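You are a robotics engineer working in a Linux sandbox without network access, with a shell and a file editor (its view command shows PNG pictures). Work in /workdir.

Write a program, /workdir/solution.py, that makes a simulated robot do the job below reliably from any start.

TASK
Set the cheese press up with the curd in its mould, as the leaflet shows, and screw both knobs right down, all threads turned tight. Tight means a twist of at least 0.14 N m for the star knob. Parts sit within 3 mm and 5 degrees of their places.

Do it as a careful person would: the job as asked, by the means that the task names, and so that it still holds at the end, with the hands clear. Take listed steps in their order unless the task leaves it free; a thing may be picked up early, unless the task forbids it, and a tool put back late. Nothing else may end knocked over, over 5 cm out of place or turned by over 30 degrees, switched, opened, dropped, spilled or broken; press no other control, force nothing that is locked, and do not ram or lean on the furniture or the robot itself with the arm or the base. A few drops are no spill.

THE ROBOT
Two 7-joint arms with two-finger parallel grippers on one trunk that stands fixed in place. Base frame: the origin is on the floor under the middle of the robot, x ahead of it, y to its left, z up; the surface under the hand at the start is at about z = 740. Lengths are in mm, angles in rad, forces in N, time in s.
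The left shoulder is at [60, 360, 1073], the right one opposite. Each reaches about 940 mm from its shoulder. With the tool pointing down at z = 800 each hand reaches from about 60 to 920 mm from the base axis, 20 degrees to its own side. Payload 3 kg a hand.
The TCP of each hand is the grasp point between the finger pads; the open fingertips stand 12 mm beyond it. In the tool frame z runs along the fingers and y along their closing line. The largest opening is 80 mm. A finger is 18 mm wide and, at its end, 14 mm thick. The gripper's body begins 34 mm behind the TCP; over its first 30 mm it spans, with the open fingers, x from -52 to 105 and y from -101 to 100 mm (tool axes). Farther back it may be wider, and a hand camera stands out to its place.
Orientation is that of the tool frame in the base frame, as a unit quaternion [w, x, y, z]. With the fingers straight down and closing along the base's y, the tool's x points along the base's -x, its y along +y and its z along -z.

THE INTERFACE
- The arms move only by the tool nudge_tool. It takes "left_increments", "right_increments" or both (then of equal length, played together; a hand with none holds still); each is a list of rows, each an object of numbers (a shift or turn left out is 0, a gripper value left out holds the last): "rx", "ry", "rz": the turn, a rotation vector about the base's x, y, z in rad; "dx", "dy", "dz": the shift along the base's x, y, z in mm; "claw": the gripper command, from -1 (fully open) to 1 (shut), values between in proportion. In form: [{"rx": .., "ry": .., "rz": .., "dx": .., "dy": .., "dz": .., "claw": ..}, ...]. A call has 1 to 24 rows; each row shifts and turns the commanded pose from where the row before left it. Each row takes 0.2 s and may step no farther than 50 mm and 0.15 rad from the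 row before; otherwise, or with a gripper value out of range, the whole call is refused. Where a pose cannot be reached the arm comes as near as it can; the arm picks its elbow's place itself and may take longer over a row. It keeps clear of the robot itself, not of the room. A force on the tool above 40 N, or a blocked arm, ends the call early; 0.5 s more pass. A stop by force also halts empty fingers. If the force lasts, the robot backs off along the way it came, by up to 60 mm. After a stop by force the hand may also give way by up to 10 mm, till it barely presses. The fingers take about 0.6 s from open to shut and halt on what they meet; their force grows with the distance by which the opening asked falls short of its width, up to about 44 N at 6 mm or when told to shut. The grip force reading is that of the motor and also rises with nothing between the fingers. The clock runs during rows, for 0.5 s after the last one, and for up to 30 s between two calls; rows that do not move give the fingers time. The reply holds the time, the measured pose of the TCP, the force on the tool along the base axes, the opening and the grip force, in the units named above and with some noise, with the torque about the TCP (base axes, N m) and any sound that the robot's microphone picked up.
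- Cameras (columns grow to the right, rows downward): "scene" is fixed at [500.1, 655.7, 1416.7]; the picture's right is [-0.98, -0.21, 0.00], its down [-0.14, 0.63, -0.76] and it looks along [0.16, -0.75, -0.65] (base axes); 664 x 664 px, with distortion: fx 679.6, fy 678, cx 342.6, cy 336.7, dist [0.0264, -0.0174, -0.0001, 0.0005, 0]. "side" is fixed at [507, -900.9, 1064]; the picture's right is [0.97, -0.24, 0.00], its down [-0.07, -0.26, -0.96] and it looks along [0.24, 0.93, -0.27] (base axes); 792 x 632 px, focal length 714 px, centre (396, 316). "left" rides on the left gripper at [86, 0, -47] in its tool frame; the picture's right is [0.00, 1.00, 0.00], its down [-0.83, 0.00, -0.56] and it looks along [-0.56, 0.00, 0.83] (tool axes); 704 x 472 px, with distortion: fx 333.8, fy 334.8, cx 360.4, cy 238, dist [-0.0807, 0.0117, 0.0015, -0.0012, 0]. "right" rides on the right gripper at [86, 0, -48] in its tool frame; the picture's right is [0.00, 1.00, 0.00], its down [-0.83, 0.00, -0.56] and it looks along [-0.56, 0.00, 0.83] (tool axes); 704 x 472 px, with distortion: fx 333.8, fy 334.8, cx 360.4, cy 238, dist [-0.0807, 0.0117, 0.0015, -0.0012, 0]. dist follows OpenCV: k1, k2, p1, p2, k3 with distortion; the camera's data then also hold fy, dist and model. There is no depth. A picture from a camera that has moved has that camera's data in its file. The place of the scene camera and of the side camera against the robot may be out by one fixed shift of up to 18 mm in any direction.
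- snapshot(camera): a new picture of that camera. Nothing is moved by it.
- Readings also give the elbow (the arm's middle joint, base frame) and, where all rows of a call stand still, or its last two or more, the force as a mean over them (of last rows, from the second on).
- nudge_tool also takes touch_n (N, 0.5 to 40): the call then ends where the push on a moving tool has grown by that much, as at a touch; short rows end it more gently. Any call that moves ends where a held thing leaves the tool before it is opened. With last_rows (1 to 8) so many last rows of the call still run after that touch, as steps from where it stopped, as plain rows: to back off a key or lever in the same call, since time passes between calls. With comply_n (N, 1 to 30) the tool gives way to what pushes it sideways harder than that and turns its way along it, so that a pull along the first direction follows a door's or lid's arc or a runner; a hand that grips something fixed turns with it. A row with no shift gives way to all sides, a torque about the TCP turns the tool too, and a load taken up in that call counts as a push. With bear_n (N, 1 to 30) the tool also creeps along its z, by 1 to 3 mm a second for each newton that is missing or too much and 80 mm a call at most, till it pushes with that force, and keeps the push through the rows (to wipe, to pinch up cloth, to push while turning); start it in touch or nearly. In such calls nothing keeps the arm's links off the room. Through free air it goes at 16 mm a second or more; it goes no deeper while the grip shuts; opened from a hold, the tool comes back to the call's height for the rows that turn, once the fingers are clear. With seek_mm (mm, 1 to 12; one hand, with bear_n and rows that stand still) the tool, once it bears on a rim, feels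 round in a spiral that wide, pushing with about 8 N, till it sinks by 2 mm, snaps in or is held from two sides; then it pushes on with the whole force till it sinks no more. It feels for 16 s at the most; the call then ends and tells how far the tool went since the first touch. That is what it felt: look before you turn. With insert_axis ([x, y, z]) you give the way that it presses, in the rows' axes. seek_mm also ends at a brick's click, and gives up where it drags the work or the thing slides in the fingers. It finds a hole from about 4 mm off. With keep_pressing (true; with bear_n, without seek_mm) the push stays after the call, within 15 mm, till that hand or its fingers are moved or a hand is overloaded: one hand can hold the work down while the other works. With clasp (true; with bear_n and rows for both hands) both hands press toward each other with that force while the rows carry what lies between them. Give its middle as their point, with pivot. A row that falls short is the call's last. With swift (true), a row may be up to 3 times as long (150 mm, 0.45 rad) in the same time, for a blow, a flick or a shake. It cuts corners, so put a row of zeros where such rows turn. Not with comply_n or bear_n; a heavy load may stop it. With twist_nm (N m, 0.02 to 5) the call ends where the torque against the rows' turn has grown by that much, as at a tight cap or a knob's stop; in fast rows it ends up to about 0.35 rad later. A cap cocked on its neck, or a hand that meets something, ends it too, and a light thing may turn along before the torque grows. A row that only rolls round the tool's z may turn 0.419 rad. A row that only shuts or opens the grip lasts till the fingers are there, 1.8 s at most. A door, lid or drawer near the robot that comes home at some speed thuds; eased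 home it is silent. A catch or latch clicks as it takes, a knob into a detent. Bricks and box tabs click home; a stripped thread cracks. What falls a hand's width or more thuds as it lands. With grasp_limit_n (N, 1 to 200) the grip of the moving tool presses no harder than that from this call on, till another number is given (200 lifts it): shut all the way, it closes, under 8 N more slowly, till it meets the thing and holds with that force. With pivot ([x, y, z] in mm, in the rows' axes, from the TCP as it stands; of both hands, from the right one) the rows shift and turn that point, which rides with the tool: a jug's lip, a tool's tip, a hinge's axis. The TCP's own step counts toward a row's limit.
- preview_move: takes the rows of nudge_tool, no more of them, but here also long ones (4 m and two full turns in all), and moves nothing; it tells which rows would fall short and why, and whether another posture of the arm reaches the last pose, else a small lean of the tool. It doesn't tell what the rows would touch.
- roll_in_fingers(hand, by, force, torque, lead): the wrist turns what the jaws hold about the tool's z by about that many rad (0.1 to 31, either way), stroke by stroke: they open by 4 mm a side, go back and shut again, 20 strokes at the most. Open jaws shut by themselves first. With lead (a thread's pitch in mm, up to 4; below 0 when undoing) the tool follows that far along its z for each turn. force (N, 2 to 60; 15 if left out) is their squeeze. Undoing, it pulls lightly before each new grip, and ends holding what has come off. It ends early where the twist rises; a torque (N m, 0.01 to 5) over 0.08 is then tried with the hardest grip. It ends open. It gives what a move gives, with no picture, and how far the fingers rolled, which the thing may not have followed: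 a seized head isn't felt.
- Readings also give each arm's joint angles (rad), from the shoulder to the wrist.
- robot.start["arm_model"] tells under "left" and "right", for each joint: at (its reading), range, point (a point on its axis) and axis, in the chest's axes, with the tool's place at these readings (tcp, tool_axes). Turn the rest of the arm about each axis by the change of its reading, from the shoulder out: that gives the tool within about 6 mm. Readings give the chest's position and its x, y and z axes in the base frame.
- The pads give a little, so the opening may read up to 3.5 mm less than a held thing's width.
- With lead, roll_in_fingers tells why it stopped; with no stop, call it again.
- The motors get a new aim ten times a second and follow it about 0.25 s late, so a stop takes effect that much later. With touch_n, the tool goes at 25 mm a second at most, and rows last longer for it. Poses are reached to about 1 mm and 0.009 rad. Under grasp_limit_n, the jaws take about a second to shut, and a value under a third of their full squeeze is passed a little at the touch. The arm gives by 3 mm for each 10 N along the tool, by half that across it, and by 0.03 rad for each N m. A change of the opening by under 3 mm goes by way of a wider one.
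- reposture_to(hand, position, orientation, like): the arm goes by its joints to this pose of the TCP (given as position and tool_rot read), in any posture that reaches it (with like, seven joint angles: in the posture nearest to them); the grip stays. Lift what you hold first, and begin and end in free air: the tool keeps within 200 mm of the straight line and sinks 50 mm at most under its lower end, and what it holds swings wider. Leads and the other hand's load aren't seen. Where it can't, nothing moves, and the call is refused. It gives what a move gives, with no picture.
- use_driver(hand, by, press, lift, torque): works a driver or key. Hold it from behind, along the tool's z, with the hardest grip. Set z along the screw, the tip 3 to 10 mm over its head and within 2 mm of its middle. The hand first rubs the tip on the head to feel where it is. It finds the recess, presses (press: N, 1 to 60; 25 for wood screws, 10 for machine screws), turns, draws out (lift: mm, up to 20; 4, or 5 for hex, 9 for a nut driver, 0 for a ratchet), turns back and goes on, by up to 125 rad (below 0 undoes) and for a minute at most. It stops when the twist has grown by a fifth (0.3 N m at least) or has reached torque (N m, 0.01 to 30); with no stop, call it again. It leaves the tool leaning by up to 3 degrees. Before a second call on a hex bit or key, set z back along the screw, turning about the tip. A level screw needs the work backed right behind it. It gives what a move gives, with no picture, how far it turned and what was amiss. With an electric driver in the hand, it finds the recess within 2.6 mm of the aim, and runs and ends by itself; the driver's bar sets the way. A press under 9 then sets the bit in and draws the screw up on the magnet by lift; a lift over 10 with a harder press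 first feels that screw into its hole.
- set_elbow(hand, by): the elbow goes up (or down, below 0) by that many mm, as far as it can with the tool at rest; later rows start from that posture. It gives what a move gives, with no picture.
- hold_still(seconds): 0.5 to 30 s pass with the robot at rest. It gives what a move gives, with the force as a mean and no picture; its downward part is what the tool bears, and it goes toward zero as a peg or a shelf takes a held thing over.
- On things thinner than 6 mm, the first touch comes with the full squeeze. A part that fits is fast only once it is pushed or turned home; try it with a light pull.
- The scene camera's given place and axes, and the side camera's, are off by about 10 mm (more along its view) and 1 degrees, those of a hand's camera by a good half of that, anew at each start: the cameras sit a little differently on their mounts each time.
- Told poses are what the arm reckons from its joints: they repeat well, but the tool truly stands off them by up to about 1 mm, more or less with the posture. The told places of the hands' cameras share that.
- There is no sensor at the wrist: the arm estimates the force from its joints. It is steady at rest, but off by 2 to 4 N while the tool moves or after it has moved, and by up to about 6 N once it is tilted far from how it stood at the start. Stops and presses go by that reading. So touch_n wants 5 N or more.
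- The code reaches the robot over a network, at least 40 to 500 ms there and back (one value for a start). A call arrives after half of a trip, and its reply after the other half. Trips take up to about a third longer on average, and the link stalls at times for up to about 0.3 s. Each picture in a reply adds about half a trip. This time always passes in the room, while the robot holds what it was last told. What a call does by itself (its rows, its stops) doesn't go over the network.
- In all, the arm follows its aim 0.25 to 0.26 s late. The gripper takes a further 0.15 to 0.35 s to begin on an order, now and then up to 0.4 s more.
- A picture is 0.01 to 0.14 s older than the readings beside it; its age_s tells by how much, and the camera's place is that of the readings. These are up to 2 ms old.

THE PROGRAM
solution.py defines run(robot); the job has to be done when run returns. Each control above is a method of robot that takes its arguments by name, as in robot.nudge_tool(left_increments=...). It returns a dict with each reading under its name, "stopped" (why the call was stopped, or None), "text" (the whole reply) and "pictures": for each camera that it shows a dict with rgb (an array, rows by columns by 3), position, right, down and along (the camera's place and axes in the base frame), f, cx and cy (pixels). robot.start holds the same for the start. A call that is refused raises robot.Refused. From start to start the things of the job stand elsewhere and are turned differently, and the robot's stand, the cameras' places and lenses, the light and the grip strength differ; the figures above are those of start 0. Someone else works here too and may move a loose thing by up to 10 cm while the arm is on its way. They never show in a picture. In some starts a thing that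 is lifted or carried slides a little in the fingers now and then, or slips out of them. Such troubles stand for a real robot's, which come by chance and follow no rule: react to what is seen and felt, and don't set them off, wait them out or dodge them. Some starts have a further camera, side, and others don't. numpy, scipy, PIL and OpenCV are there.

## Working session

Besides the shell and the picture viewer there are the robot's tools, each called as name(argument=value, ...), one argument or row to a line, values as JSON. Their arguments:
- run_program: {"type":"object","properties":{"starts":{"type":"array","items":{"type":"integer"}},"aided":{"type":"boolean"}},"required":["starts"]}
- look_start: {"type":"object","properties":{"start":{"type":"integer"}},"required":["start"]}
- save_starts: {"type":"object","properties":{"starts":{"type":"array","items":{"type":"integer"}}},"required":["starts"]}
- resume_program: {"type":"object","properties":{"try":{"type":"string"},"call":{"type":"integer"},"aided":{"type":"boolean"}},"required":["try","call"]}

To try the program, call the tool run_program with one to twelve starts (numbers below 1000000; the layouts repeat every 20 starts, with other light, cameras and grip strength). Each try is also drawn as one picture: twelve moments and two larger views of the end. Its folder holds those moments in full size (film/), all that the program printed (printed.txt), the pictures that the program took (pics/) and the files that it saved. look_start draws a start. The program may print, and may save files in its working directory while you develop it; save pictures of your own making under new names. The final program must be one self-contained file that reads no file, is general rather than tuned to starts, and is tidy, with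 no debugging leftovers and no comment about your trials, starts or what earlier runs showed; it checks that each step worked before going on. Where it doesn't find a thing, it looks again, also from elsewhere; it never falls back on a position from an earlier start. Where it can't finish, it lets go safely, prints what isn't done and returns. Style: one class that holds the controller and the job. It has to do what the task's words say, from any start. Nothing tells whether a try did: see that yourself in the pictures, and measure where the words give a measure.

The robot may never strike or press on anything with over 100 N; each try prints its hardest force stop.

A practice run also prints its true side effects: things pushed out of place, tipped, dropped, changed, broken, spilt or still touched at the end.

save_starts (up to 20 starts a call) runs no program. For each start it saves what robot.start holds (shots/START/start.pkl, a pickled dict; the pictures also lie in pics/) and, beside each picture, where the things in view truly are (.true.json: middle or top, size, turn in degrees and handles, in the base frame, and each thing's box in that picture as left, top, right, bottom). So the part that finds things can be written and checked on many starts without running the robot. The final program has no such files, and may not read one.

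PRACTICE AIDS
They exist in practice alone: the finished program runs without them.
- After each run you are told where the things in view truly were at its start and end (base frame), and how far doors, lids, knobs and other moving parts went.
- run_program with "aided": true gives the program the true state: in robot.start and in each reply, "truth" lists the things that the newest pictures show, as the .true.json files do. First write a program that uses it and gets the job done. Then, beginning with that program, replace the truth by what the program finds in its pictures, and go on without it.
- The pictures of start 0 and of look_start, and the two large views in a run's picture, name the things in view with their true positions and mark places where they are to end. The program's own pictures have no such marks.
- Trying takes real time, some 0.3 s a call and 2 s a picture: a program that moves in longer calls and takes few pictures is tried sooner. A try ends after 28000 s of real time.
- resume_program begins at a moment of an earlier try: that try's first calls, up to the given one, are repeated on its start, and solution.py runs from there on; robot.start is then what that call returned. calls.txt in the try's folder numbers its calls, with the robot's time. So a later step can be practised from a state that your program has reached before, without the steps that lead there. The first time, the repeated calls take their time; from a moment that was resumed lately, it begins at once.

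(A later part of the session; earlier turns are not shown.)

```bash
cd /workdir; cat src/f_job.py
```

```text
# ---------------------------------------------------------------- the controller and the job

# Each part, with the rod that it goes on, in the leaflet's order.
STEPS = [("tray", 0), ("mould", 0), ("curd", 0), ("follower", 0), ("pusher", 0), ("oak bar", 0),
         *[("spring", x) for x in RODS], ("red bar", 0), *[("collar", x) for x in RODS], *[("knob", x) for x in RODS]]
# Where the left hand's camera stands to look over the table, its heading and its lean; the right one's are mirrored.
LOOKOUTS = [((590, 10, 1090), 0.35, 0.3), ((600, 230, 1090), -0.6, 0.3), ((730, 300, 1040), 0.0, 0.12),
            ((600, 460, 1090), 0.0, 0.3)]
OTHER_LOOKOUTS = [(0, 0, 0), (45, 70, 0), (-45, -50, -20)]
PARKING = (490, 540, 1040)
LEGS_PER_STEP = 24
AWKWARD = 24
KNOB_GRIP, TIGHT = 20, 0.22


def rows_through(poses, step, swing=0.14):
    """The rows that lead through these poses, none longer than step or turning more than swing."""
    rows = []
    for start, end in zip(poses, poses[1:]):
        change = difference(start, end)
        count = math.ceil(max(np.linalg.norm(change[:3]) / step, np.linalg.norm(change[3:]) / swing, 0.1))
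        rows += [dict(zip(("dx", "dy", "dz", "rx", "ry", "rz"), map(float, change / count)))] * count
    return rows


def sure(thing):
    return thing.share > 0.42 and thing.colour > 0.1


class CheesePress:
    """Drives the two arms and does the job, leg by leg. A leg that goes wrong raises RuntimeError,
    and the next one is chosen from how things then stand."""

    def __init__(self, robot):
        self.robot, self.reading = robot, robot.start
        self.mounts, self.table_colours = {}, {}
        self.things, self.fitted, self.tightened, self.snags = [], [], [], []
        self.base = self.bare = self.held = self.busy = None
        self.lookouts = itertools.cycle(OTHER_LOOKOUTS)

    # ---- moving

    def tool(self, hand):
        w, *vector = self.reading[hand + "_tool_rot"]
        pose = shift(*self.reading[hand + "_position"])
        pose[:3, :3] = Rotation.from_quat([*vector, w]).as_matrix()
        return pose

    def width(self, hand):
        return self.reading[hand + "_grip_width"]

    def at(self, hand, goal):
        miss = difference(self.tool(hand), goal)
        return np.linalg.norm(miss[:3]) < 5 and np.linalg.norm(miss[3:]) < 0.04

    def play(self, hand, rows, **options):
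        """Plays the rows and tells whether they ran to their end."""
        for first in range(0, len(rows), 24):
            self.reading = self.robot.nudge_tool(**{hand + "_increments": rows[first:first + 24]}, **options)
            if self.reading["stopped"]:
                return False
        return True

    def move(self, hand, *poses, step=30.0):
        if not self.play(hand, rows_through([self.tool(hand), *poses], step)):
            raise RuntimeError(f"the {hand} arm was stopped: {self.reading['stopped']}")

    def feel(self, hand, *poses, step=5.0, force=8.0):
        """Moves slowly, stops at a touch, and tells whether the way was free."""
        return self.play(hand, rows_through([self.tool(hand), *poses], step, 0.05), touch_n=force)

    def creep(self, hand, *poses):
        if not (self.feel(hand, *poses, step=10.0) and self.at(hand, poses[-1])):
            self.snags.append(poses[-1])
            raise RuntimeError(f"the {hand} hand did not get through: {self.reading['stopped'] or 'it fell short'}")

    def descend(self, hand, goal):
        """Lines up over the goal and comes straight down to it."""
        self.creep(hand, *straight_up(hand, goal, max(0, (self.tool(hand) - goal)[2, 3]))[::-1])

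    def rise(self, hand, height):
        self.move(hand, *straight_up(hand, self.tool(hand), height)[1:], step=8)

    def open_to(self, hand, opening):
        self.play(hand, [{"claw": float(np.clip(1 - opening / 40, -1, 1))}])

    def shut(self, hand, force):
        self.play(hand, [{"claw": 1.0}], grasp_limit_n=force)

    def straighten(self, hand, goal, leeway):
        """Brings the arm back to the posture that the plans count on, if it has strayed from it."""
        angles = joint_angles(hand, goal)
        if abs(self.reading[hand + "_joint angles"][6] - angles[6]) > leeway or not self.at(hand, goal):
            *vector, w = Rotation.from_matrix(goal[:3, :3]).as_quat().tolist()
            with contextlib.suppress(self.robot.Refused):
                self.reading = self.robot.reposture_to(hand=hand, position=goal[:3, 3].tolist(),
                                                       orientation=[w, *vector], like=angles)
        if not self.at(hand, goal):
            self.snags.append(goal)
            raise RuntimeError(f"the {hand} arm fell short")

    def others(self, *parts):
        return [thing for thing in self.things if not any(thing is part for part in parts)]

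    def scene(self, *without):
        """The scene in which to carry a plan out: with a little more slack than it was made with."""
        return relief(self.others(*without), self.snags, 2.5)

    def travel(self, hand, goal, high=False):
        """Goes clear of everything to a pose straight over the goal, with the other arm out of the way.
        It keeps over the height of the loose parts or, if high, of the rods, wherever they may be."""
        if self.busy not in (None, hand):
            self.park(self.busy)
        self.busy, part, load = hand, None, None
        if self.held and self.held.hand == hand:
            part, skin = self.held.part, SHAPES[self.held.part.kind].skin
            load = carry(self.held.grip, skin[::len(skin) // 400 + 1])
        loose = [SHAPES[thing.kind].height for thing in self.others(part, *self.fitted) if thing.kind in PARTS]
        floor = TABLE + 28 + max([ROD_TOP if high else 30, *loose])
        tools = route(self.scene(part), hand, self.tool(hand), goal, self.width(hand), load, floor)
        self.move(hand, *straight_up(hand, self.tool(hand), (tools[0] - self.tool(hand))[2, 3])[1:])
        self.straighten(hand, self.tool(hand), 0.5)
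        self.move(hand, *tools[2:-1:2], tools[-1])
        self.straighten(hand, tools[-1], 0.15)

    def park(self, hand):
        self.travel(hand, shift(*PARKING * np.array([1, SIDES[hand], 1])) @ DOWN, high=True)
        self.busy = None

    # ---- looking

    def look(self, hand):
        """A view; if the hand holds a part that shows in it, also a new measure of how that sits in the fingers."""
        self.reading = self.robot.hold_still(seconds=0.5)
        held = self.held if self.held and self.held.hand == hand else None
        picture = self.robot.snapshot(camera=hand)["pictures"][hand]
        view = make_view(hand, picture, self.reading[hand + "_position"], self.width(hand) + bool(held))
        if hand in self.mounts:
            view.camera, view.table = view.tool @ self.mounts[hand], self.table_colours[hand]
        if held:
            grip, share = fit_held(view, held.part.kind, held.grip)
            if share > 0.35:
                held.grip, view.load = grip, [Record(kind=held.part.kind, pose=view.tool @ grip)]
        return view

    def sweep_table(self, hand, offset):
        """Pictures of that hand's half of the table."""
        views, side = [], SIDES[hand]
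        for place, yaw, lean in LOOKOUTS:
            axes = turn(side * yaw * Z) @ turn(lean * Y) @ DOWN
            self.travel(hand, shift(*np.add(place, offset) * (1, side, 1)) @ axes @ shift(*-CAMERA_MOUNT[:3, 3]), True)
            if not self.held and self.width(hand) < 75:
                self.open_to(hand, 80)
            views.append(self.look(hand))
        return views

    def survey(self):
        """Finds every thing, and how the cameras sit on the hands."""
        views, things, offset = [], [], next(self.lookouts)
        self.park("right")
        for hand in SIDES:
            own = self.sweep_table(hand, offset)
            mount = mount_from_pads(own)
            for view in own:
                view.camera = view.tool @ mount
            self.mounts[hand], self.table_colours[hand] = mount, table_colour(own)
            for view in own:
                view.table = self.table_colours[hand]
            views += own
        for kind in (*GROUNDS, "leaflet", *PARTS):
            things += detect(kind, views, PARTS.get(kind, 1), things)
        if not any(thing.kind == "base" and sure(thing) for thing in things):
            raise RuntimeError("the base is nowhere to be seen")
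        self.things, self.base = things, things[0]
        face_pins(self.base, views)
        self.mounts = adjust(views, self.mounts, [t for t in things if t.kind != "leaflet" and t.share > 0.5])
        for view in views:
            view.camera = view.tool @ self.mounts[view.hand]
        self.bare = bare_ground(views, things)

    def search(self, kind, others):
        """Looks over the table for a thing of that kind, apart from the others; first with the hand that is out."""
        views, found, offset = [], [], next(self.lookouts)
        for hand in sorted(SIDES, key=lambda hand: hand != self.busy):
            views += self.sweep_table(hand, offset)
            found = list(filter(sure, detect(kind, views, 1, others)))
            if found and found[0].share > 0.55:
                break
        if not found:
            raise RuntimeError(f"the {kind} is nowhere to be seen")
        return found[0]

    def forget(self, part):
        """Gives up the place of a part that is not there, so that it is looked for anew."""
        self.things = self.others(part)
        self.fitted = [thing for thing in self.fitted if thing is not part]
        raise RuntimeError(f"the {part.kind} is not where it was")

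    def support(self, kind):
        return next(thing for thing in (self.base, *self.fitted) if thing.kind == HANDLING[kind].support)

    def seat(self, kind, x):
        """The pose of a part at home in the press."""
        support = self.support(kind)
        under = HANDLING[support.kind].seat if support is not self.base else 0
        return shift(*carry(support.pose, (x, 0, HANDLING[kind].seat - under))) @ turn(heading(self.base.pose) * Z)

    def shift_press(self, pose):
        """Takes a new pose for the base, and carries the fitted parts along."""
        change = shift(*pose[:3, 3]) @ turn(heading(pose) * Z) @ inverse(self.base.pose)
        for thing in (self.base, *self.fitted):
            thing.pose = change @ thing.pose

    def sight_base(self, views):
        """Measures where the base stands. If it is not near its place, it is looked for, and the leg ends."""
        if not in_sight(views, self.base, self.fitted):
            return
        pose, share = fit_standing(views, "base", self.base.pose, self.fitted, [1.5, 1.5, 0.7, 0.001, 0.001, 0.01])
        if share < 0.55:
            wider = fit_standing(views, "base", pose, self.fitted, [6, 6, 0.7, 0.001, 0.001, 0.08], 30, 0.7)
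            pose, share = wider if wider[1] > share + 0.08 else (pose, share)
        if share < 0.35:
            pose = self.search("base", []).pose
            self.shift_press(max((pose, pose @ turn(math.pi * Z)), key=lambda one: one[:3, 0] @ self.base.pose[:3, 0]))
            raise RuntimeError("the base was not where it had been")
        self.shift_press(pose)

    def sight_seat(self, views, kind, x):
        """Measures where the press stands, and then the very thing that the part goes into or over."""
        self.sight_base(views)
        support = self.support(kind)
        if HANDLING[kind].entry == ROD_TOP:
            self.shift_press(fit_rod_tops(views, self.base.pose, [x] if x else RODS)[0])
        elif support is not self.base:
            support.pose = fit_standing(views, support.kind, support.pose, [self.base, *self.fitted[:-2]],
                                        [1, 1, 0.5, 0.001, 0.001, 0.01 * (support.kind == "tray")], 1)[0]

    # ---- taking parts

    def holding(self):
        width, kind = self.width(self.held.hand), self.held.part.kind
        return width > 0.4 and -(10 if kind == "curd" else 4.5) < width - HANDLING[kind].width < 3.5

    def approach(self, part, plan):
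        """Comes down over a part and looks at it twice on the way.
        Gives the planned tool pose, set right by those looks, or None if the part lies too differently."""
        hand, planned, views = plan.hand, part.pose, []
        self.travel(hand, raised(plan.tool, 75))
        self.open_to(hand, plan.opening)
        for height in (75, 42):
            self.descend(hand, raised(part.pose @ inverse(planned) @ plan.tool, height))
            views.append(self.look(hand))
            found = settle(part.kind, part.pose, views, self.others(part))
            if not sure(found) or fit_standing(views[-1:], part.kind, found.pose, [self.base], np.zeros(6), 1)[1] < 0.3:
                self.forget(part)
            part.pose = found.pose
            if np.abs(difference(planned, part.pose) / (5, 5, 4, 0.1, 0.1, 0.3)).max() > 1:
                return None
        return part.pose @ inverse(planned) @ plan.tool

    def take(self, part, plan):
        hand, tool = plan.hand, self.approach(part, plan)
        if tool is None:
            return
        self.creep(hand, raised(tool, 38), tool)
        frame, local = clasped(part.kind, inverse(self.tool(hand)) @ part.pose)
        self.shut(hand, HANDLING[part.kind].force)
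        self.held = Record(hand=hand, part=part, grip=frame @ local, spot=plan.spot, tries=0)
        if not self.holding():
            self.held = None
            self.open_to(hand, plan.opening)
            self.snags.append(tool)
            raise RuntimeError(f"the fingers missed the {part.kind}")
        self.rise(hand, 25)
        self.look(hand)

    def drag(self, bar, plan):
        """Presses on a bar with the fingertips and draws it along."""
        hand, tool = plan.hand, self.approach(bar, plan)
        if tool is None:
            return
        self.creep(hand, raised(tool, 10))
        self.feel(hand, raised(tool, -6), step=2.0, force=6.0)
        self.play(hand, rows_through([change @ tool for change in plan.path], 4.5), bear_n=8, insert_axis=[0, 0, -1])
        there = shift(*(self.tool(hand) - tool)[:2, 3]) @ bar.pose
        bar.pose = resting(bar.kind, way_of(bar.kind, there), there, self.things, (0, 0))
        self.rise(hand, 40)

    def tow(self, plan):
        """Lifts one end of the press a little by its rod, and draws it along."""
        hand, grip = plan.hand, inverse(self.base.pose) @ plan.tool
        self.travel(hand, raised(plan.tool, 40))
        self.open_to(hand, plan.opening)
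        self.descend(hand, raised(plan.tool, 40))
        self.sight_seat([self.look(hand)], "knob", plan.x)
        tool = self.base.pose @ grip
        self.descend(hand, tool)
        self.shut(hand, 200)
        lifted = shift(*carry(turn(heading(self.base.pose) * Z), (-math.copysign(5, plan.x), 0, 10))) @ tool
        if self.width(hand) > 4:
            self.play(hand, rows_through([tool, *[change @ lifted for change in plan.path], plan.path[-1] @ tool], 5.5))
        made = min(plan.path, key=lambda change: np.linalg.norm((change @ tool - self.tool(hand))[:2, 3]))
        self.shift_press(made @ self.base.pose)
        self.open_to(hand, plan.opening)
        self.rise(hand, 45)
        self.sight_base([self.look(hand)])

    def make_room(self, part, x):
        """Draws a bar into reach, or the press to a handier place. Tells whether there was a way to."""
        others, press = self.others(part), [self.base, *self.fitted]
        if part.kind.endswith("bar") and (plan := plan_drag(part, others, self.bare, self.snags)):
            self.drag(part, plan)
        elif plan := plan_tow(press, RODS[len(self.tightened):], part, self.seat(part.kind, x),
                              self.others(part, *press), self.bare, self.snags):
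            self.tow(plan)
        return plan is not None

    def fetch(self, kind, x):
        """Takes a part of that kind, or does what is needed before it can be taken."""
        seat, loose = self.seat(kind, x), [thing for thing in self.others(*self.fitted) if thing.kind in PARTS]
        part = min((thing for thing in loose if thing.kind == kind), default=None,
                   key=lambda thing: np.linalg.norm((thing.pose - seat)[:2, 3]))
        if part is None:
            self.things.append(self.search(kind, self.things))
            return
        plan = plan_move(part, seat, self.others(part), self.bare, self.snags)
        costs = [plan_strokes(relief(self.things), self.base.pose @ shift(rod, 0, KNOB_DOWN)).cost
                 for rod in RODS[len(self.tightened):] if kind == "knob"]
        if max([plan.cost, *costs]) > AWKWARD and self.make_room(part, x):
            return
        if np.isfinite(max([plan.cost, *costs])):
            self.take(part, plan)
        elif plan := plan_clearing([thing for thing in loose if thing is not part], [self.base.pose, part.pose],
                                   self.things, self.bare, self.snags):
            self.take(plan.part, plan)
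        else:
            self.forget(part)

    # ---- leaving parts

    def let_go(self, gap):
        held, self.held = self.held, None
        held.part.pose = self.tool(held.hand) @ held.grip
        self.open_to(held.hand, HANDLING[held.part.kind].width + gap)

    def put_aside(self):
        """Sets the held part down: on the spot chosen for it, or else on the handiest free one."""
        held, hand, part = self.held, self.held.hand, self.held.part
        scene, spots = self.scene(part), [held.spot]
        if held.spot is None:
            spots = free_spots(scene, part.kind, self.others(part), self.bare)
            spots = sorted(spots, key=lambda spot: np.linalg.norm((spot - self.tool(hand))[:2, 3]))[:300:3]
        held.spot = None
        ways = [set_downs(scene, hand, part.kind, spot, inverse(held.grip)[None]) for spot in spots]
        way = min(ways, key=lambda way: way.costs[0], default=None)
        if way is None or not np.isfinite(way.costs[0]):
            raise RuntimeError(f"there is no place to put the {part.kind}")
        spot = way.tools[0] @ held.grip
        self.travel(hand, raised(way.tools[0], 30))
        self.descend(hand, raised(way.tools[0], 22))
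        self.look(hand)
        self.feel(hand, raised(spot @ inverse(held.grip), way.rises[0] + 0.5), step=3.0, force=6.0)
        self.let_go(12)
        self.rise(hand, 35)

    def insert(self, x, way):
        """Brings the held part over its place, lines it up by sight and lowers it home."""
        held, hand, kind, views = self.held, self.held.hand, self.held.part.kind, []
        how, spin = HANDLING[kind], inverse(self.seat(kind, x)) @ way.tools[0] @ held.grip
        top = max(how.entry, how.seat + way.rises[0])

        def over(height, aside=(0, 0)):
            tool = raised(self.seat(kind, x) @ spin @ inverse(held.grip), height - how.seat)
            return nudged(tool, np.r_[aside @ unit(tool[:3, :2].T * (1, 1, 0)), 0, 0, 0])

        def over_now():
            return how.seat + (self.tool(hand) - over(how.seat))[2, 3]

        def sight():
            views.append(self.look(hand))
            if not views[-1].load:
                raise RuntimeError(f"the {kind} does not show in the fingers")
            self.sight_seat(views[-3:], kind, x)

        for aside in ((20, 55), (20, -55)) if kind.endswith("bar") else [(0, 0)]:
            self.travel(hand, over(top + 35, aside))
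            sight()
        for height in (top + 45, top + 9) if over_now() > top + 70 else [top + 9]:
            self.descend(hand, over(height))
            sight()
        for aside in (0, 0, 1.5, -1.5, 3, -3):
            needed = rises(self.scene(held.part), hand, over(how.seat)[None], how.width + 7)[1, 0]
            goal = how.seat + np.clip(needed, 0.3 if kind in ("tray", "mould", "knob") else 1.2, way.rises[0] + 3)
            self.creep(hand, over(top + 4, (aside, 0)))
            if self.feel(hand, over(max(goal, how.entry - 8), (aside, 0)), step=2.0, force=6.0) and goal < how.entry - 8:
                self.feel(hand, over(goal), step=4.0, force=12.0)
            if over_now() < min(goal + 3, how.entry - 3):
                return
            self.rise(hand, top + 8 - over_now())
            views.clear()
            sight()
        raise RuntimeError(f"the {kind} does not go in")

    def check_seated(self, hand, x, home):
        """Backs off and looks whether the newest part rests on its seat, at that height over the base's underside."""
        *around, part = self.base, *self.fitted
        kind, views, how = part.kind, [], HANDLING[part.kind]
        spread = np.array([1, 1, 1.5, 0.01, 0.01, 0 if kind in ROUND else 0.15 if kind == "knob" else 0.02])
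        part.pose = shift(*self.seat(kind, x)[:2, 3], self.base.pose[2, 3] + home) @ turn(heading(part.pose) * Z)
        for _ in range(2):
            self.rise(hand, 35)
            views.append(self.look(hand))
            self.sight_base(views)
            pose, share = fit_standing(views, kind, part.pose, around, spread)
            for height in steps(0, how.entry - home, 5) if share < 0.62 else ():
                other = fit_standing(views, kind, raised(part.pose, height), around, spread * (2, 2, 2, 6, 6, 2), 6)
                pose, share = other if other[1] > share + 0.08 else (pose, share)
            miss = difference(part.pose, pose)
            if share > 0.4 and np.abs(miss[:5] / (3, 3, 4 if kind == "spring" else 3, 0.08, 0.08)).max() < 1:
                part.pose = pose
                return
        if share < 0.4:
            self.forget(part)
        self.fitted.pop().pose = pose
        raise RuntimeError(f"the {kind} is not down on its seat")

    def place(self, kind, x):
        """Fits the held part, or puts it aside to be taken anew."""
        held, hand, part, seat = self.held, self.held.hand, self.held.part, self.seat(kind, x)
        self.reading, held.tries = self.robot.hold_still(seconds=0.5), held.tries + 1
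        if self.holding():
            due = part.kind == kind and held.spot is None and held.tries < 3
            way = due and seatings(self.scene(part), hand, kind, seat, inverse(held.grip)[None])
            if not (due and np.isfinite(way.costs[0])):
                self.put_aside()
                return
            self.insert(x, way)
        self.let_go(7)
        if part.kind != kind or np.linalg.norm((part.pose - self.seat(kind, x))[:2, 3]) > 15:
            self.forget(part)
        self.fitted.append(part)
        self.check_seated(hand, x, HANDLING[kind].seat)

    def sight_knob(self, view, knob):
        """Measures how a knob stands on its rod, and tells whether it shows there."""
        pose, share = fit_standing([view], "knob", knob.pose, [self.base], [1, 1, 0.4, 0.002, 0.002, 0.15])
        if share > 0.4:
            knob.pose = shift(*pose[:3, 3]) @ turn(heading(pose) * Z)
        return share > 0.4

    def stroke(self, hand, knob, angle):
        """Grips a knob, turns it down by that angle or until it resists, and lets go.
        Gives how far it went and whether it resisted."""
        start, axis = self.tool(hand), shift(*knob.pose[:3, 3])
        self.shut(hand, KNOB_GRIP)
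        tools = [axis @ shift(z=-part * (PITCH / (2 * math.pi) + 0.7 / angle)) @ turn(-part * Z) @ inverse(axis) @ start
                 for part in steps(0, angle, 0.14)]
        gripped = self.width(hand) > 30
        if gripped:
            self.play(hand, rows_through(tools, 20, 0.149), twist_nm=TIGHT)
        resisted, turned = "torque" in (self.reading["stopped"] or ""), -heading(self.tool(hand) @ inverse(start))
        gripped = gripped and self.width(hand) > 30
        self.open_to(hand, 48)
        if not gripped:
            raise RuntimeError("the fingers lost the knob")
        knob.pose = raised(knob.pose, -PITCH * turned / (2 * math.pi)) @ turn(-turned * Z)
        return turned, resisted

    def screw_down(self, knob, x):
        """Turns a knob down its rod, stroke by stroke, until it has resisted twice at the same place."""
        plan = plan_strokes(self.scene(knob), self.base.pose @ shift(x, 0, KNOB_DOWN))
        if not np.isfinite(plan.cost):
            raise RuntimeError("there is no way to turn the knob")
        hand, since_stop = plan.hand, math.inf

        def hold(angle):
            return shift(*knob.pose[:3, 3]) @ turn(angle * Z) @ plan.grip

        def on_lobes(highest):
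            return highest - (highest - heading(knob.pose)) % LOBE

        self.travel(hand, raised(hold(on_lobes(plan.high + 0.1)), 40))
        self.open_to(hand, 48)
        self.descend(hand, raised(hold(on_lobes(plan.high + 0.1)), 35))
        view = self.look(hand)
        self.sight_base([view])
        if not self.sight_knob(view, knob):
            self.forget(knob)
        angle = on_lobes(plan.high + 0.1)
        self.descend(hand, hold(angle))
        for _ in range(int(10 * 2 * math.pi / (plan.high - plan.low))):
            if not self.sight_knob(self.look(hand), knob):
                raise RuntimeError("the knob does not show between the fingers")
            angle = on_lobes(angle + LOBE / 2)
            if np.abs(difference(self.tool(hand), hold(angle)) / (1, 1, 1, 0.02, 0.02, 0.06)).max() > 1:
                self.move(hand, hold(angle))
            turned, resisted = self.stroke(hand, knob, max(angle - plan.low, 0.8))
            if resisted and since_stop + turned < 1:
                self.check_seated(hand, x, KNOB_DOWN)
                self.tightened.append(knob)
                return
            since_stop = 0 if resisted else since_stop + turned
            way_back = steps(angle - turned, on_lobes(plan.high + 0.1), 0.14)
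            self.move(hand, *map(hold, way_back[1:]))
            angle = way_back[-1]
        raise RuntimeError("the knob does not get tight")

    # ---- the job

    def next_leg(self):
        if self.base is None:
            self.survey()
        elif sum(part.kind == "knob" for part in self.fitted) > len(self.tightened):
            self.screw_down(self.fitted[-1], RODS[len(self.tightened)])
        elif self.held:
            self.place(*STEPS[len(self.fitted)])
        else:
            self.fetch(*STEPS[len(self.fitted)])

    def clear_away(self):
        if self.held and self.holding():
            self.put_aside()
        self.held = None
        if self.busy:
            self.park(self.busy)

    def attempt(self, leg):
        try:
            leg()
        except (RuntimeError, self.robot.Refused) as trouble:
            print("Setback:", trouble)

    def run(self):
        legs = collections.Counter()
        while len(self.tightened) < len(RODS) and max(legs.values(), default=0) < LEGS_PER_STEP:
            legs[len(self.fitted), len(self.tightened)] += 1
            self.attempt(self.next_leg)
        for _ in range(3):
            self.attempt(self.clear_away)
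        undone = [f"fit the {kind}" for kind, _ in STEPS[len(self.fitted):]]
        undone += ["screw a knob down"] * (len(RODS) - len(self.tightened))
        print("Not done: " + ", ".join(undone) if undone else "The press is set up and both knobs are tight.")


def run(robot):
    CheesePress(robot).run()
```

```bash
cd /workdir; cat src/d_detect.py; cat src/z_debug.py
```

```text
# ---------------------------------------------------------------- finding things on the table

TABLE, BOARD = 740.0, 7.7
AREA = (520.0, 1040.0, -700.0, 660.0)
CELL = 1.6
PARTS = {"tray": 1, "mould": 1, "curd": 1, "follower": 1, "pusher": 1, "oak bar": 1, "spring": 2, "red bar": 1,
         "collar": 2, "knob": 2}
GROUNDS = ("base", "square board", "peg board")
ROUND = ("mould", "curd", "follower", "pusher", "spring", "collar")

# Against the bare table: log brightness, log red over green, log green over blue; then how far brightness strays.
COLOURS = {
    "base": (-0.29, -0.29, -0.40, 0.35), "tray": (0.15, -0.25, -0.34, 0.7), "mould": (0.45, -0.21, -0.33, 0.4),
    "curd": (0.41, -0.17, -0.11, 0.25), "follower": (0.07, -0.63, -0.68, 0.4), "pusher": (-0.03, 0.05, 0.01, 0.3),
    "oak bar": (-0.2, 0.06, 0.04, 0.3), "spring": (-0.25, -0.63, 0.0, 0.5), "red bar": (-0.35, 0.62, -0.27, 0.4),
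    "collar": (-0.2, 0.01, 0.62, 0.6), "knob": (-0.65, -0.26, -0.38, 0.45), "square board": (0.19, -0.11, -0.12, 0.25),
    "peg board": (0.19, -0.11, -0.12, 0.25), "leaflet": (0.35, -0.21, -0.33, 0.4), "table": (0.0, 0.0, 0.0, 0.35),
}


def rest(level, turns=1, span=math.pi, tip=0.0, lift=0.0):
    """A way to lie: with its clearest outline at that level, tried at so many headings, tipped about y and lifted."""
    return Record(level=level, pose=shift(0, 0, lift) @ turn(tip * Y),
                  headings=(np.arange(turns) - turns // 2) * span / turns)


RESTS = {
    "base": [rest(22, 60)], "tray": [rest(16, 24, 2 * math.pi)], "mould": [rest(64)], "curd": [rest(46)],
    "follower": [rest(7)], "pusher": [rest(35)], "oak bar": [rest(18, 60)], "spring": [rest(28)],
    "red bar": [rest(12, 60)], "collar": [rest(9)], "knob": [rest(18, 4, math.pi / 3)],
    "square board": [rest(8, 30, math.pi / 2)], "peg board": [rest(8, 60)],
    "leaflet": [rest(2, 21, 0.5, -57 * DEG, 2)],
}


def log_colour(image):
    logs = np.log(np.maximum(cv2.transform(image, np.linalg.inv(OPPONENT)), 0) + 6)
    return cv2.transform(logs, np.array([[1 / 3, 1 / 3, 1 / 3], [1, -1, 0], [0, 1, -1]]))


def likeness(colour, kind):
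    """From 0 to 1, how much these colours, taken against the table's, are those of the kind."""
    *mean, stray = COLOURS[kind]
    spread = 0.055 + 0.16 * math.hypot(*mean[1:])
    return np.exp(-0.5 * (((colour - np.float32(mean)) / np.float32([stray, spread, spread])) ** 2).sum(-1))


def fingers_in(view):
    """The fingers and their pose in the camera's frame."""
    return fingers(view.opening), inverse(view.camera) @ view.tool


def beside_fingers(view):
    """A mask of the pixels that the fingers leave free."""
    mask = np.ones(view.image.shape[:2], np.uint8)
    shape, pose = fingers_in(view)
    for low, high in shape.boxes:
        corners = project(view, carry(pose, list(itertools.product(*zip(low - 1.5, high + 1.5)))))
        cv2.fillConvexPoly(mask, cv2.convexHull(corners.astype(np.int32)), 0)
    return mask


def from_above(view, height):
    """The picture redrawn on a level plane, with the weight that each cell of it deserves."""
    x, y = np.meshgrid(*[np.arange(low + 1.5 * CELL, high, 4 * CELL) for low, high in (AREA[:2], AREA[2:])])
    points = carry(inverse(view.camera), np.stack([x, y, height + 0 * x], -1))
    weight = (points[..., 2] > 0.5 * np.abs(points[..., :2]).max(-1)) * (300 / np.linalg.norm(points, axis=-1)) ** 4
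    pixels, weight = (cv2.resize(a.astype(np.float32), None, fx=4, fy=4) for a in (project(view, points), weight))
    free = cv2.remap(beside_fingers(view), pixels, None, cv2.INTER_NEAREST)
    return sample(view, pixels), np.minimum(weight, 2) * cv2.erode(free, np.ones((3, 3), np.uint8))


def table_colour(views):
    """The colour of the bare table in these pictures: the middle one of their wood colours."""
    colours = np.vstack([log_colour(image)[weight > 0.2] for image, weight in (from_above(view, TABLE) for view in views)])
    return np.median(colours[(colours[:, 1] > 0.12) & (colours[:, 2] > 0.15)], 0)


def plan_view(views, kind, height):
    """What the views agree on in a level plane: the direction of its edges, and where it has the kind's colour."""
    edges, colour, total = 0.0, 0.0, 0.02
    for view in views:
        image, weight = from_above(view, height)
        dx, dy = (cv2.Sobel(image, cv2.CV_32F, k, 1 - k) / (8 * (image[..., :1] + 30)) for k in (1, 0))
        xx, yy, xy = (dx * dx).sum(-1), (dy * dy).sum(-1), (dx * dy).sum(-1)
        edges = edges + np.stack([xx - yy, 2 * xy]) * weight / (xx + yy + 0.03 ** 2)
        colour = colour + likeness(log_colour(image) - view.table, kind) * weight
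        total = total + weight
    return Record(edges=edges / total, colour=colour / total)


def stencil(points, values, half):
    grid = np.zeros((2 * half + 1, 2 * half + 1), np.float32)
    cells = np.clip(np.rint(points[:, :2] / CELL).astype(int) + half, 0, 2 * half)
    np.add.at(grid, (cells[:, 1], cells[:, 0]), values / len(points))
    return grid


def guesses(kind, way, views, ground, count):
    """The poses at which the outline and the colour of a shape that lies that way best meet the plan view."""
    shape, pose, plan = SHAPES[kind], way.pose, plan_view(views, kind, ground + way.level)
    eye = carry(inverse(pose), 1e4 * Z)
    edges = edges_from(shape, eye)
    edges = edges[~hidden(shape, edges[:, :3], eye)]
    points, tangents, face = carry(pose, edges[:, :3]), edges[:, 3:] @ pose[:3, :3].T, carry(pose, shape.skin[::3])
    near = (np.abs(points[:, 2] - way.level) < 7) & (np.abs(tangents[:, 2]) < 0.9)
    points, tangents, face = points[near], tangents[near], face[np.abs(face[:, 2] - way.level - 19) < 21]
    half = int(np.linalg.norm(np.vstack([points, face])[:, :2], axis=1).max() / CELL) + 2
    scores = []
    for angle in way.headings:
        turned = carry(turn(angle * Z), points)
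        double = 2 * (np.arctan2(tangents[:, 0], -tangents[:, 1]) + angle)
        outline = sum(cv2.filter2D(channel, -1, stencil(turned, values, half), borderType=cv2.BORDER_CONSTANT)
                      for channel, values in zip(plan.edges, (np.cos(double), np.sin(double))))
        filling = cv2.filter2D(plan.colour, -1, stencil(carry(turn(angle * Z), face), 1.0, half),
                               borderType=cv2.BORDER_CONSTANT)
        scores.append(np.maximum(outline, 0) * filling)
    best, found = np.max(scores, 0), []
    for _ in range(count):
        row, column = np.unravel_index(best.argmax(), best.shape)
        angle = way.headings[np.argmax([score[row, column] for score in scores])]
        place = shift(AREA[0] + CELL * column, AREA[2] + CELL * row, ground)
        found.append((float(best[row, column]), place @ turn(angle * Z) @ pose))
        cv2.circle(best, (int(column), int(row)), int(min(shape.radius, 25) / CELL) + 2, 0, -1)
    return found


def thing_sight(view, shape, pose, others=(), first=0):
    """A shape in a view, behind the fingers and other things; six parameters from the first on move it."""
    back = inverse(view.camera)
    blockers = [fingers_in(view)] + [(SHAPES[other.kind], back @ other.pose) for other in others]
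    return Record(view=view, shape=shape, blockers=blockers, depends=range(first, first + 6),
                  pose=lambda change: back @ nudged(pose, change[first:first + 6]))


def showing(views, kind, pose):
    """The views that show this thing best."""
    def distance(view):
        middle = carry(inverse(view.camera) @ pose, SHAPES[kind].height / 2 * Z)
        inside = middle[2] > 20 and in_picture(view, project(view, middle), -SHAPES[kind].radius / 2)
        return np.linalg.norm(middle) if inside else math.inf
    ranked = sorted(views, key=distance)
    return [view for view in ranked[:5] if distance(view) < min(650, 1.7 * distance(ranked[0]) + 150)]


def colour_share(sights, kind):
    """How much the visible surface of the sighted thing has the colour of its kind."""
    shares = []
    for sight in sights:
        pose, shape = sight.pose(np.zeros(6)), sight.shape
        skin = shape.skin[::len(shape.skin) // 300]
        points = carry(pose, skin[~hidden(shape, skin, inverse(pose)[:3, 3])])
        pixels = project(sight.view, points)
        keep = in_picture(sight.view, pixels) & (points[:, 2] > 20)
        for other, where in sight.blockers:
            keep &= ~hidden(other, carry(inverse(where), points), inverse(where)[:3, 3], 0.4)
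        if keep.any():
            shares.append(likeness(log_colour(sample(sight.view, pixels[None, keep]))[0] - sight.view.table, kind))
    return float(np.concatenate(shares).mean()) if shares else 0.0


def ground_under(points, others):
    """The height of the table, a board or the base's plate at these points."""
    heights = np.full(len(points), TABLE)
    for other in others:
        if other.kind in GROUNDS:
            (_, high), = SHAPES[other.kind].boxes
            inside = (np.abs(carry(inverse(other.pose), points)[:, :2]) < high[:2]).all(1)
            heights[inside] = np.maximum(heights[inside], TABLE + high[2])
    return heights


def resting(kind, way, pose, others, sway):
    """How a thing that lies that way, with its outline about where the pose has it, rests on the ground.
    Over an edge it tips as if its weight were shifted by sway."""
    seen = carry(pose @ inverse(way.pose), way.level * Z)
    level = turn(heading(pose @ inverse(way.pose)) * Z)
    skin = carry(level @ way.pose, SHAPES[kind].skin[::3])
    skin, lean = skin[skin[:, 2] < skin[:, 2].min() + 8], np.eye(4)
    lowest = skin[:, 2].min()
    for _ in range(2):
        foot = seen - way.level * lean[:3, 2]
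        needed = ground_under(skin + foot, others) - skin[:, 2] + lowest
        plane = linprog([1, *sway], -np.c_[np.ones(len(skin)), skin[:, :2]], -needed,
                        bounds=[(None, None), (-0.55, 0.55), (-0.55, 0.55)]).x
        lean = turn_between(Z, [-plane[1], -plane[2], 1])
    return shift(*(seen - way.level * lean[:3, 2])[:2], plane[0]) @ lean @ level @ way.pose


def way_of(kind, pose):
    return min(RESTS[kind], key=lambda way: abs(way.pose[2, 2] - pose[2, 2]))


def tray_heading(views, pose):
    """The tray's pose, turned about its axis to where its spout and its pins show best."""
    turned = [pose @ turn(angle * DEG * Z) for angle in range(-27, 28, 3)]
    fits = [fit([thing_sight(view, TRAY_MARKS, one) for view in views], [0.3, 0.3, 0.2, 0, 0, 0.03]) for one in turned]
    best = np.argmax([share for _, share in fits])
    return turned[best] @ turn(fits[best][0][5] * Z)


def settle(kind, pose, views, others=(), slack=3.0):
    """Fits a thing to the views: resting on the ground or, where that shows clearly better, leaning freely."""
    shape, views, seeds = SHAPES[kind], showing(views, kind, pose), []
    for sway in ((0, 0), (4, 4), (-4, 4), (-4, -4), (4, -4)) if kind in PARTS else ():
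        seed = resting(kind, way_of(kind, pose), pose, others, sway)
        if all(np.abs(difference(seed, other)[2:] * (0.5, 30, 30, 0)).max() > 1 for other in seeds):
            seeds.append(seed)
    if not seeds or pose[2, 3] > seeds[0][2, 3] + 10:
        seeds.insert(0, pose)
    spin = 0.0 if kind in ROUND and pose[2, 2] > 0.7 else min(0.15, 2 * slack / shape.radius)
    blockers, tried = [other for other in others if other.kind == "base"], []

    def attempt(seed, rise, lean, tries, handicap):
        sights = [thing_sight(view, shape, seed, blockers) for view in views]
        change, share = fit_widely(sights, np.array([slack, slack, rise, lean, lean, spin]), tries, 0.62)
        tried.append((share - handicap, share, nudged(seed, change)))

    for seed in seeds:
        leaning = seed[2, 2] < 0.9995 and kind in PARTS
        attempt(seed, *((1.2, 0.03) if leaning else (0.7, 0.003)), 2, 0.01 * len(tried))
    if kind in PARTS and 0.3 < max(entry[1] for entry in tried) < 0.6:
        attempt(max(tried, key=lambda entry: entry[0])[2], 4, min(0.15, 9 / shape.radius), 3, 0.1)
    _, share, pose = max(tried, key=lambda entry: entry[0])
    if kind == "tray":
        pose, share = fit_standing(views, kind, tray_heading(views, pose), blockers, [1, 1, 0.5, 0.005, 0.005, 0.01], 1)
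    colour = colour_share([thing_sight(view, shape, pose, blockers) for view in views], kind)
    return Record(kind=kind, pose=pose, share=share, colour=colour, score=share * math.sqrt(colour))


def overlap(thing, other):
    """Whether two things would stand in the same place."""
    gap = np.linalg.norm(carry(thing.pose, SHAPES[thing.kind].height / 2 * Z)
                         - carry(other.pose, SHAPES[other.kind].height / 2 * Z))
    reach = min(20, max(SHAPES[thing.kind].radius, SHAPES[other.kind].radius))
    return gap < reach and (thing.kind in PARTS) == (other.kind in PARTS)


def detect(kind, views, count, others):
    """So many of the likeliest things of a kind in the views, best first, apart from the others."""
    found = []
    for way, ground in itertools.product(RESTS[kind], (0, BOARD) if kind in PARTS else (0,)):
        found += guesses(kind, way, views, TABLE + ground, 4 if kind in PARTS else 1)
    things = []
    for likelihood, pose in sorted(found, key=lambda guess: -guess[0]):
        sure = [thing for thing in things if thing.share > 0.55 and thing.colour > 0.15]
        if len(sure) >= count or likelihood < 0.04:
            break
        if not any(overlap(Record(kind=kind, pose=pose), other) for other in [*sure, *others]):
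            things.append(settle(kind, pose, views, others))
    kept = []
    for thing in sorted(things, key=lambda thing: -thing.score):
        if not any(overlap(thing, other) for other in [*kept, *others]):
            kept.append(thing)
    return kept[:count]


def face_pins(base, views):
    """Turns the base round if its pins show better at the other side."""
    pins = model([circle(2.9, z, x, y, 1.0) for x, y in BASE_PINS for z in (DECK, DECK + 7)],
                 [(x, y, 0, 2.9, DECK, DECK + 8) for x, y in BASE_PINS])
    base.pose = max((base.pose, base.pose @ turn(math.pi * Z)), key=lambda pose: fit(
        [thing_sight(view, pins, pose) for view in showing(views, "base", pose)], [0.5, 0.5, 0.5, 0, 0, 0])[1])


def adjust(views, mounts, things):
    """Fits the cameras' mounts and the things' poses together to all views, and gives the mounts."""
    first = {hand: 6 * k for k, hand in enumerate(mounts)}
    sights = [pad_sight(view, mounts[view.hand], first[view.hand]) for view in views]
    for place, thing in zip(itertools.count(6 * len(mounts), 6), things):
        for view in showing(views, thing.kind, thing.pose):
            def pose(change, view=view, thing=thing, place=place):
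                camera = view.tool @ nudged(mounts[view.hand], change[first[view.hand]:][:6])
                return inverse(camera) @ nudged(thing.pose, change[place:place + 6])
            sights.append(Record(view=view, shape=SHAPES[thing.kind], blockers=[fingers_in(view)], pose=pose,
                                 depends=np.r_[first[view.hand] + np.arange(6), place + np.arange(6)]))
    spreads = [[1, 1, 1, 0.008, 0.008, 0.008]] * len(mounts)
    spreads += [[2, 2, 0.7, 0.002, 0.002, 0 if thing.kind in ROUND else 0.01] for thing in things]
    changes = fit(sights, np.ravel(spreads))[0].reshape(-1, 6)
    for thing, change in zip(things, changes[len(mounts):]):
        thing.pose = nudged(thing.pose, change)
    return {hand: nudged(mounts[hand], change) for hand, change in zip(mounts, changes)}


def clasped(kind, grip):
    """A part's pose in the tool's frame as the shut pads square it: a frame between the pads, and the part in that."""
    pads = carry(inverse(grip), 5 * Z)
    middle = np.array([pads[0] * kind.endswith("bar"), 0, pads[2]])
    frame, axis = shift(*carry(grip, middle)), unit(grip[:3, 2] * (1, 0, 1))
    frame[:3, :3] = np.c_[np.cross(Y, axis), Y, axis]
    frame[1, 3] = math.copysign(50.5, frame[1, 3]) if kind == "tray" else 0
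    spin = heading(inverse(frame) @ grip)
    if kind.endswith("bar"):
        spin = math.pi * round(spin / math.pi)
    return frame, turn(spin * Z) @ shift(*-middle)


def fit_held(view, kind, grip):
    """A held part's pose in the tool's frame and how well it shows there: as it was, unless it has clearly slid."""
    shape = COIL if kind == "spring" else SHAPES[kind]
    squash = np.diag([1, min(1, (view.opening - 0.5) / 54.2) if kind == "curd" else 1, 1, 1])
    spin = {"tray": 0.03, "knob": 0.1, "spring": 0.5}.get(kind, 0.0 if kind in ROUND else 0.006)
    spread = np.array([1.0, 0.4, 1.0, 0.03 if kind == "tray" else 0.008, 0.025, spin])

    def attempt(grip, wider, tries):
        frame, local = clasped(kind, grip)
        seen = inverse(view.camera) @ view.tool @ frame
        sight = Record(view=view, shape=shape, blockers=[fingers_in(view)], depends=range(6),
                       pose=lambda change: seen @ nudged(np.eye(4), change) @ squash @ local)
        change, share = fit_widely([sight], spread * (wider, 1, wider, 1, wider, 1), tries, 1.0, 7 + 2 * wider)
        return frame @ nudged(np.eye(4), change) @ local, share

    def best(wider, tries):
        grips = [grip @ turn(k * math.pi / 3 * Z) for k in range(6 if kind == "spring" else 1)]
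        found = max((attempt(one, wider, tries // len(grips) + 1) for one in grips), key=lambda entry: entry[1])
        if kind == "tray":
            found = inverse(view.tool) @ tray_heading([view], view.tool @ found[0]), found[1]
        return attempt(found[0], 1, 1) if kind == "tray" or wider > 1 else found

    steady, slid = best(1, 1), best(5, 30)
    found, share = slid if slid[1] > steady[1] + 0.05 else steady
    return found @ turn(-heading(inverse(grip) @ found) * (kind in ROUND) * Z), share


def fit_standing(views, kind, pose, others, spread, tries=3, enough=0.5):
    """A thing's pose near the given one, behind the others and what the hand held, and how well it shows there."""
    sights = [thing_sight(view, SHAPES[kind], pose, [*others, *view.load]) for view in views]
    change, share = fit_widely(sights, np.array(spread, float), tries, enough, 12 if tries > 1 else 0)
    return nudged(pose, change), share


def in_sight(views, thing, others):
    """Whether enough of a thing's edges would show in these views to fit it."""
    sights = [thing_sight(view, SHAPES[thing.kind], thing.pose, [*others, *view.load]) for view in views]
    traced = linearise(sights, np.zeros(6), 5)
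    return traced is not None and len(traced.places) >= 20


def fit_rod_tops(views, base, rods):
    """The base's pose, shifted so that the tops of these rods are just where the views show them."""
    sights = []
    for view, x in itertools.product(views, rods):
        sights.append(thing_sight(view, SHAPES["rod top"], base, view.load))
        sights[-1].pose = lambda change, pose=sights[-1].pose, x=x: pose(change) @ shift(x)
    change, share = fit(sights, [0.7, 0.7, 0.5, 0, 0, 0.003 * (len(rods) - 1)])
    return nudged(base, change), share


# ---------------------------------------------------------------- practice only
import pickle, time, traceback, copy, base64, zlib
np.set_printoptions(suppress=True, precision=2, linewidth=220)
_LOG = open("log.txt", "w")
_D = Record(calls=0, job=None, looks=[], t0=time.process_time())


def _log(*a):
    print(f"[{_D.calls}]", *a, file=_LOG, flush=True)


def _fmt(pose):
    return f"{pose[:3, 3].round(1)} h{heading(pose) / DEG:.1f} t{angle_between(pose[:3, 2], Z) / DEG:.1f}"


def _dif(a, b):
    d = difference(a, b)
    return f"{d[:3].round(2)}{(d[3:] / DEG).round(1)}"


class _Spy:
    def __init__(self, robot):
        self.robot, self.start, self.Refused = robot, robot.start, robot.Refused

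    def __getattr__(self, name):
        def call(**k):
            try:
                r = getattr(self.robot, name)(**k)
            except self.Refused as e:
                _log("  ! REFUSED", name, e)
                raise
            _D.calls += 1
            if name == "reposture_to":
                h = k["hand"]
                _log("  reposture", h, np.array(_D.job.reading[h + "_joint angles"]), "->", np.array(r[h + "_joint angles"]), "want", np.array(k["like"]), f"dt {r['time'] - _D.job.reading['time']:.1f}", np.subtract(r[h + "_position"], k["position"]))
            if "twist_nm" in k:
                h = "left" if "left_increments" in k else "right"
                _log("      stroke", len(k[h + "_increments"]), r[h + "_position"], "F", r[h + "_contact_force"], "T", r[h + "_ft_torque"], "w", r[h + "_grip_width"])
            extra = [l for l in r.get("text", "").split("\n") if not l.startswith(("left", "right", "chest", "time"))]
            if name not in ("snapshot",) and (r.get("stopped") or any("heard" in l for l in extra)):
                h = "left" if "left_increments" in k or k.get("hand") == "left" else "right"
                _log("  !", name, r.get("stopped"), [l for l in extra if "heard" in l], r[h + "_position"], "F", r[h + "_contact_force"], "w", r[h + "_grip_width"])
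            return r
        return call


def _wrapf(name, say):
    f = globals()[name]

    def g(*a, **k):
        r = f(*a, **k)
        _log("   ", name, say(r, *a, **k))
        return r
    globals()[name] = g


def _wrapm(name, before=None, after=None):
    f = getattr(CheesePress, name)

    def g(self, *a, **k):
        if before:
            before(self, *a, **k)
        r = f(self, *a, **k)
        if after:
            after(self, r, *a, **k)
        return r
    setattr(CheesePress, name, g)


def _state(self):
    return copy.deepcopy({k: v for k, v in vars(self).items() if k not in ("robot", "reading", "bare", "lookouts")})


def _looked(self, view, hand):
    _D.looks.append(dict(call=_D.calls, view={k: v for k, v in vars(view).items() if k != "image"}, state=_state(self)))


def _arrived(self, r, hand, *poses, **k):
    e = difference(poses[-1], self.tool(hand))
    if (np.linalg.norm(e[:3]) > 2 or np.linalg.norm(e[3:]) > 0.02) and not self.reading["stopped"]:
        a = posture(hand, poses[-1][None])
        _log("  short", hand, _dif(poses[-1], self.tool(hand)), "goal", poses[-1][:3, 3], "stretch", a.stretch, "roll", a.roll, "q", self.reading[hand + "_joint angles"])


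def _surveyed(self, r):
    for t in self.things:
        _log("   ", t.kind, _fmt(t.pose), f"{t.share:.2f} {t.colour:.2f}")
    for h, m in self.mounts.items():
        _log("   ", h, _dif(CAMERA_MOUNT, m))
    cv2.imwrite("bare.png", self.bare.reshape(MAP_SIZE).astype(np.uint8) * 255)


_settle = settle
_wrapf("fit_held", lambda r, view, kind, grip: f"{kind} {r[1]:.2f} {_dif(grip, r[0])}")
_wrapf("fit_standing", lambda r, views, kind, pose, *a, **k: f"{kind} n{len(views)} {r[1]:.2f} {_dif(pose, r[0])}")
_wrapf("fit_rod_tops", lambda r, views, base, rods: f"{r[1]:.2f} {_dif(base, r[0])}")
_wrapf("plan_move", lambda r, part, *a, **k: f"{part.kind} {r.hand} cost {r.cost:.1f} lean {math.asin(np.clip((inverse(part.pose) @ r.tool)[2, 0], -1, 1)) / DEG:.0f} open {r.opening} spot {None if r.spot is None else _fmt(r.spot)}")
_wrapf("detect", lambda r, kind, *a, **k: f"{kind} " + "; ".join(f"{_fmt(t.pose)} {t.share:.2f} {t.colour:.2f}" for t in r)) if False else None
_wrapf("sure", lambda r, t: f"{t.kind} {_fmt(t.pose)} {t.share:.2f} {t.colour:.2f} {r}")
_wrapm("look", after=_looked)
_wrapm("move", after=_arrived)
_wrapm("feel", after=_arrived)
_wrapm("survey", after=_surveyed)
_wrapm("shut", after=lambda self, r, hand, force: _log("    shut w", self.width(hand), "g", self.reading[hand + "_grip_force"]))
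_wrapm("stroke", after=lambda self, r, hand, knob, angle: _log("    stroked", np.round(r, 2), "after open", self.reading[hand + "_position"], self.width(hand), self.reading[hand + "_contact_force"], "knob", _fmt(knob.pose)))
_wrapm("let_go", before=lambda self, gap: _log("    let go", _fmt(inverse(self.base.pose) @ self.tool(self.held.hand) @ self.held.grip), "F", self.reading[self.held.hand + "_contact_force"]))
_wrapm("next_leg", before=lambda self: (_log(f"== {(STEPS + [('end', 0)])[len(self.fitted)]} held={bool(self.held)} t={self.reading['time']} cpu={time.process_time() - _D.t0:.0f}"), _D.looks.append(dict(call=_D.calls, state=_state(self)))))
for _n in ("insert", "put_aside", "drag", "tow", "screw_down", "check_seated"):
    _wrapm(_n, before=lambda self, *a, _n=_n: _log("  " + _n))
_wrapm("search", before=lambda self, kind, *a: _log("  search", kind))
_wrapf("plan_tow", lambda r, *a: r and f"{r.hand} {r.x} cost {r.cost:.1f} {_dif(a[0][0].pose, r.path[-1] @ a[0][0].pose)}")
_wrapf("plan_drag", lambda r, *a: r and f"{r.hand} {r.path[-1][:2, 3]}")
_wrapf("plan_clearing", lambda r, *a: r and f"{r.part.kind} {r.hand} {_fmt(r.spot)}")
_print = print


def print(*a, **k):
    if "file" not in k:
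        _log("PRINT", *a)
    _print(*a, **k)


def run(robot):
    job = _D.job = CheesePress(_Spy(robot))
    try:
        _main(job) if "_main" in globals() else job.run()
    except BaseException:
        print(traceback.format_exc()[-1500:])
    finally:
        _log("end t", job.reading["time"], "cpu", time.process_time() - _D.t0)
        pickle.dump(dict(looks=_D.looks, bare=None if job.bare is None else np.packbits(job.bare)), open("looks.pkl", "wb"))
```

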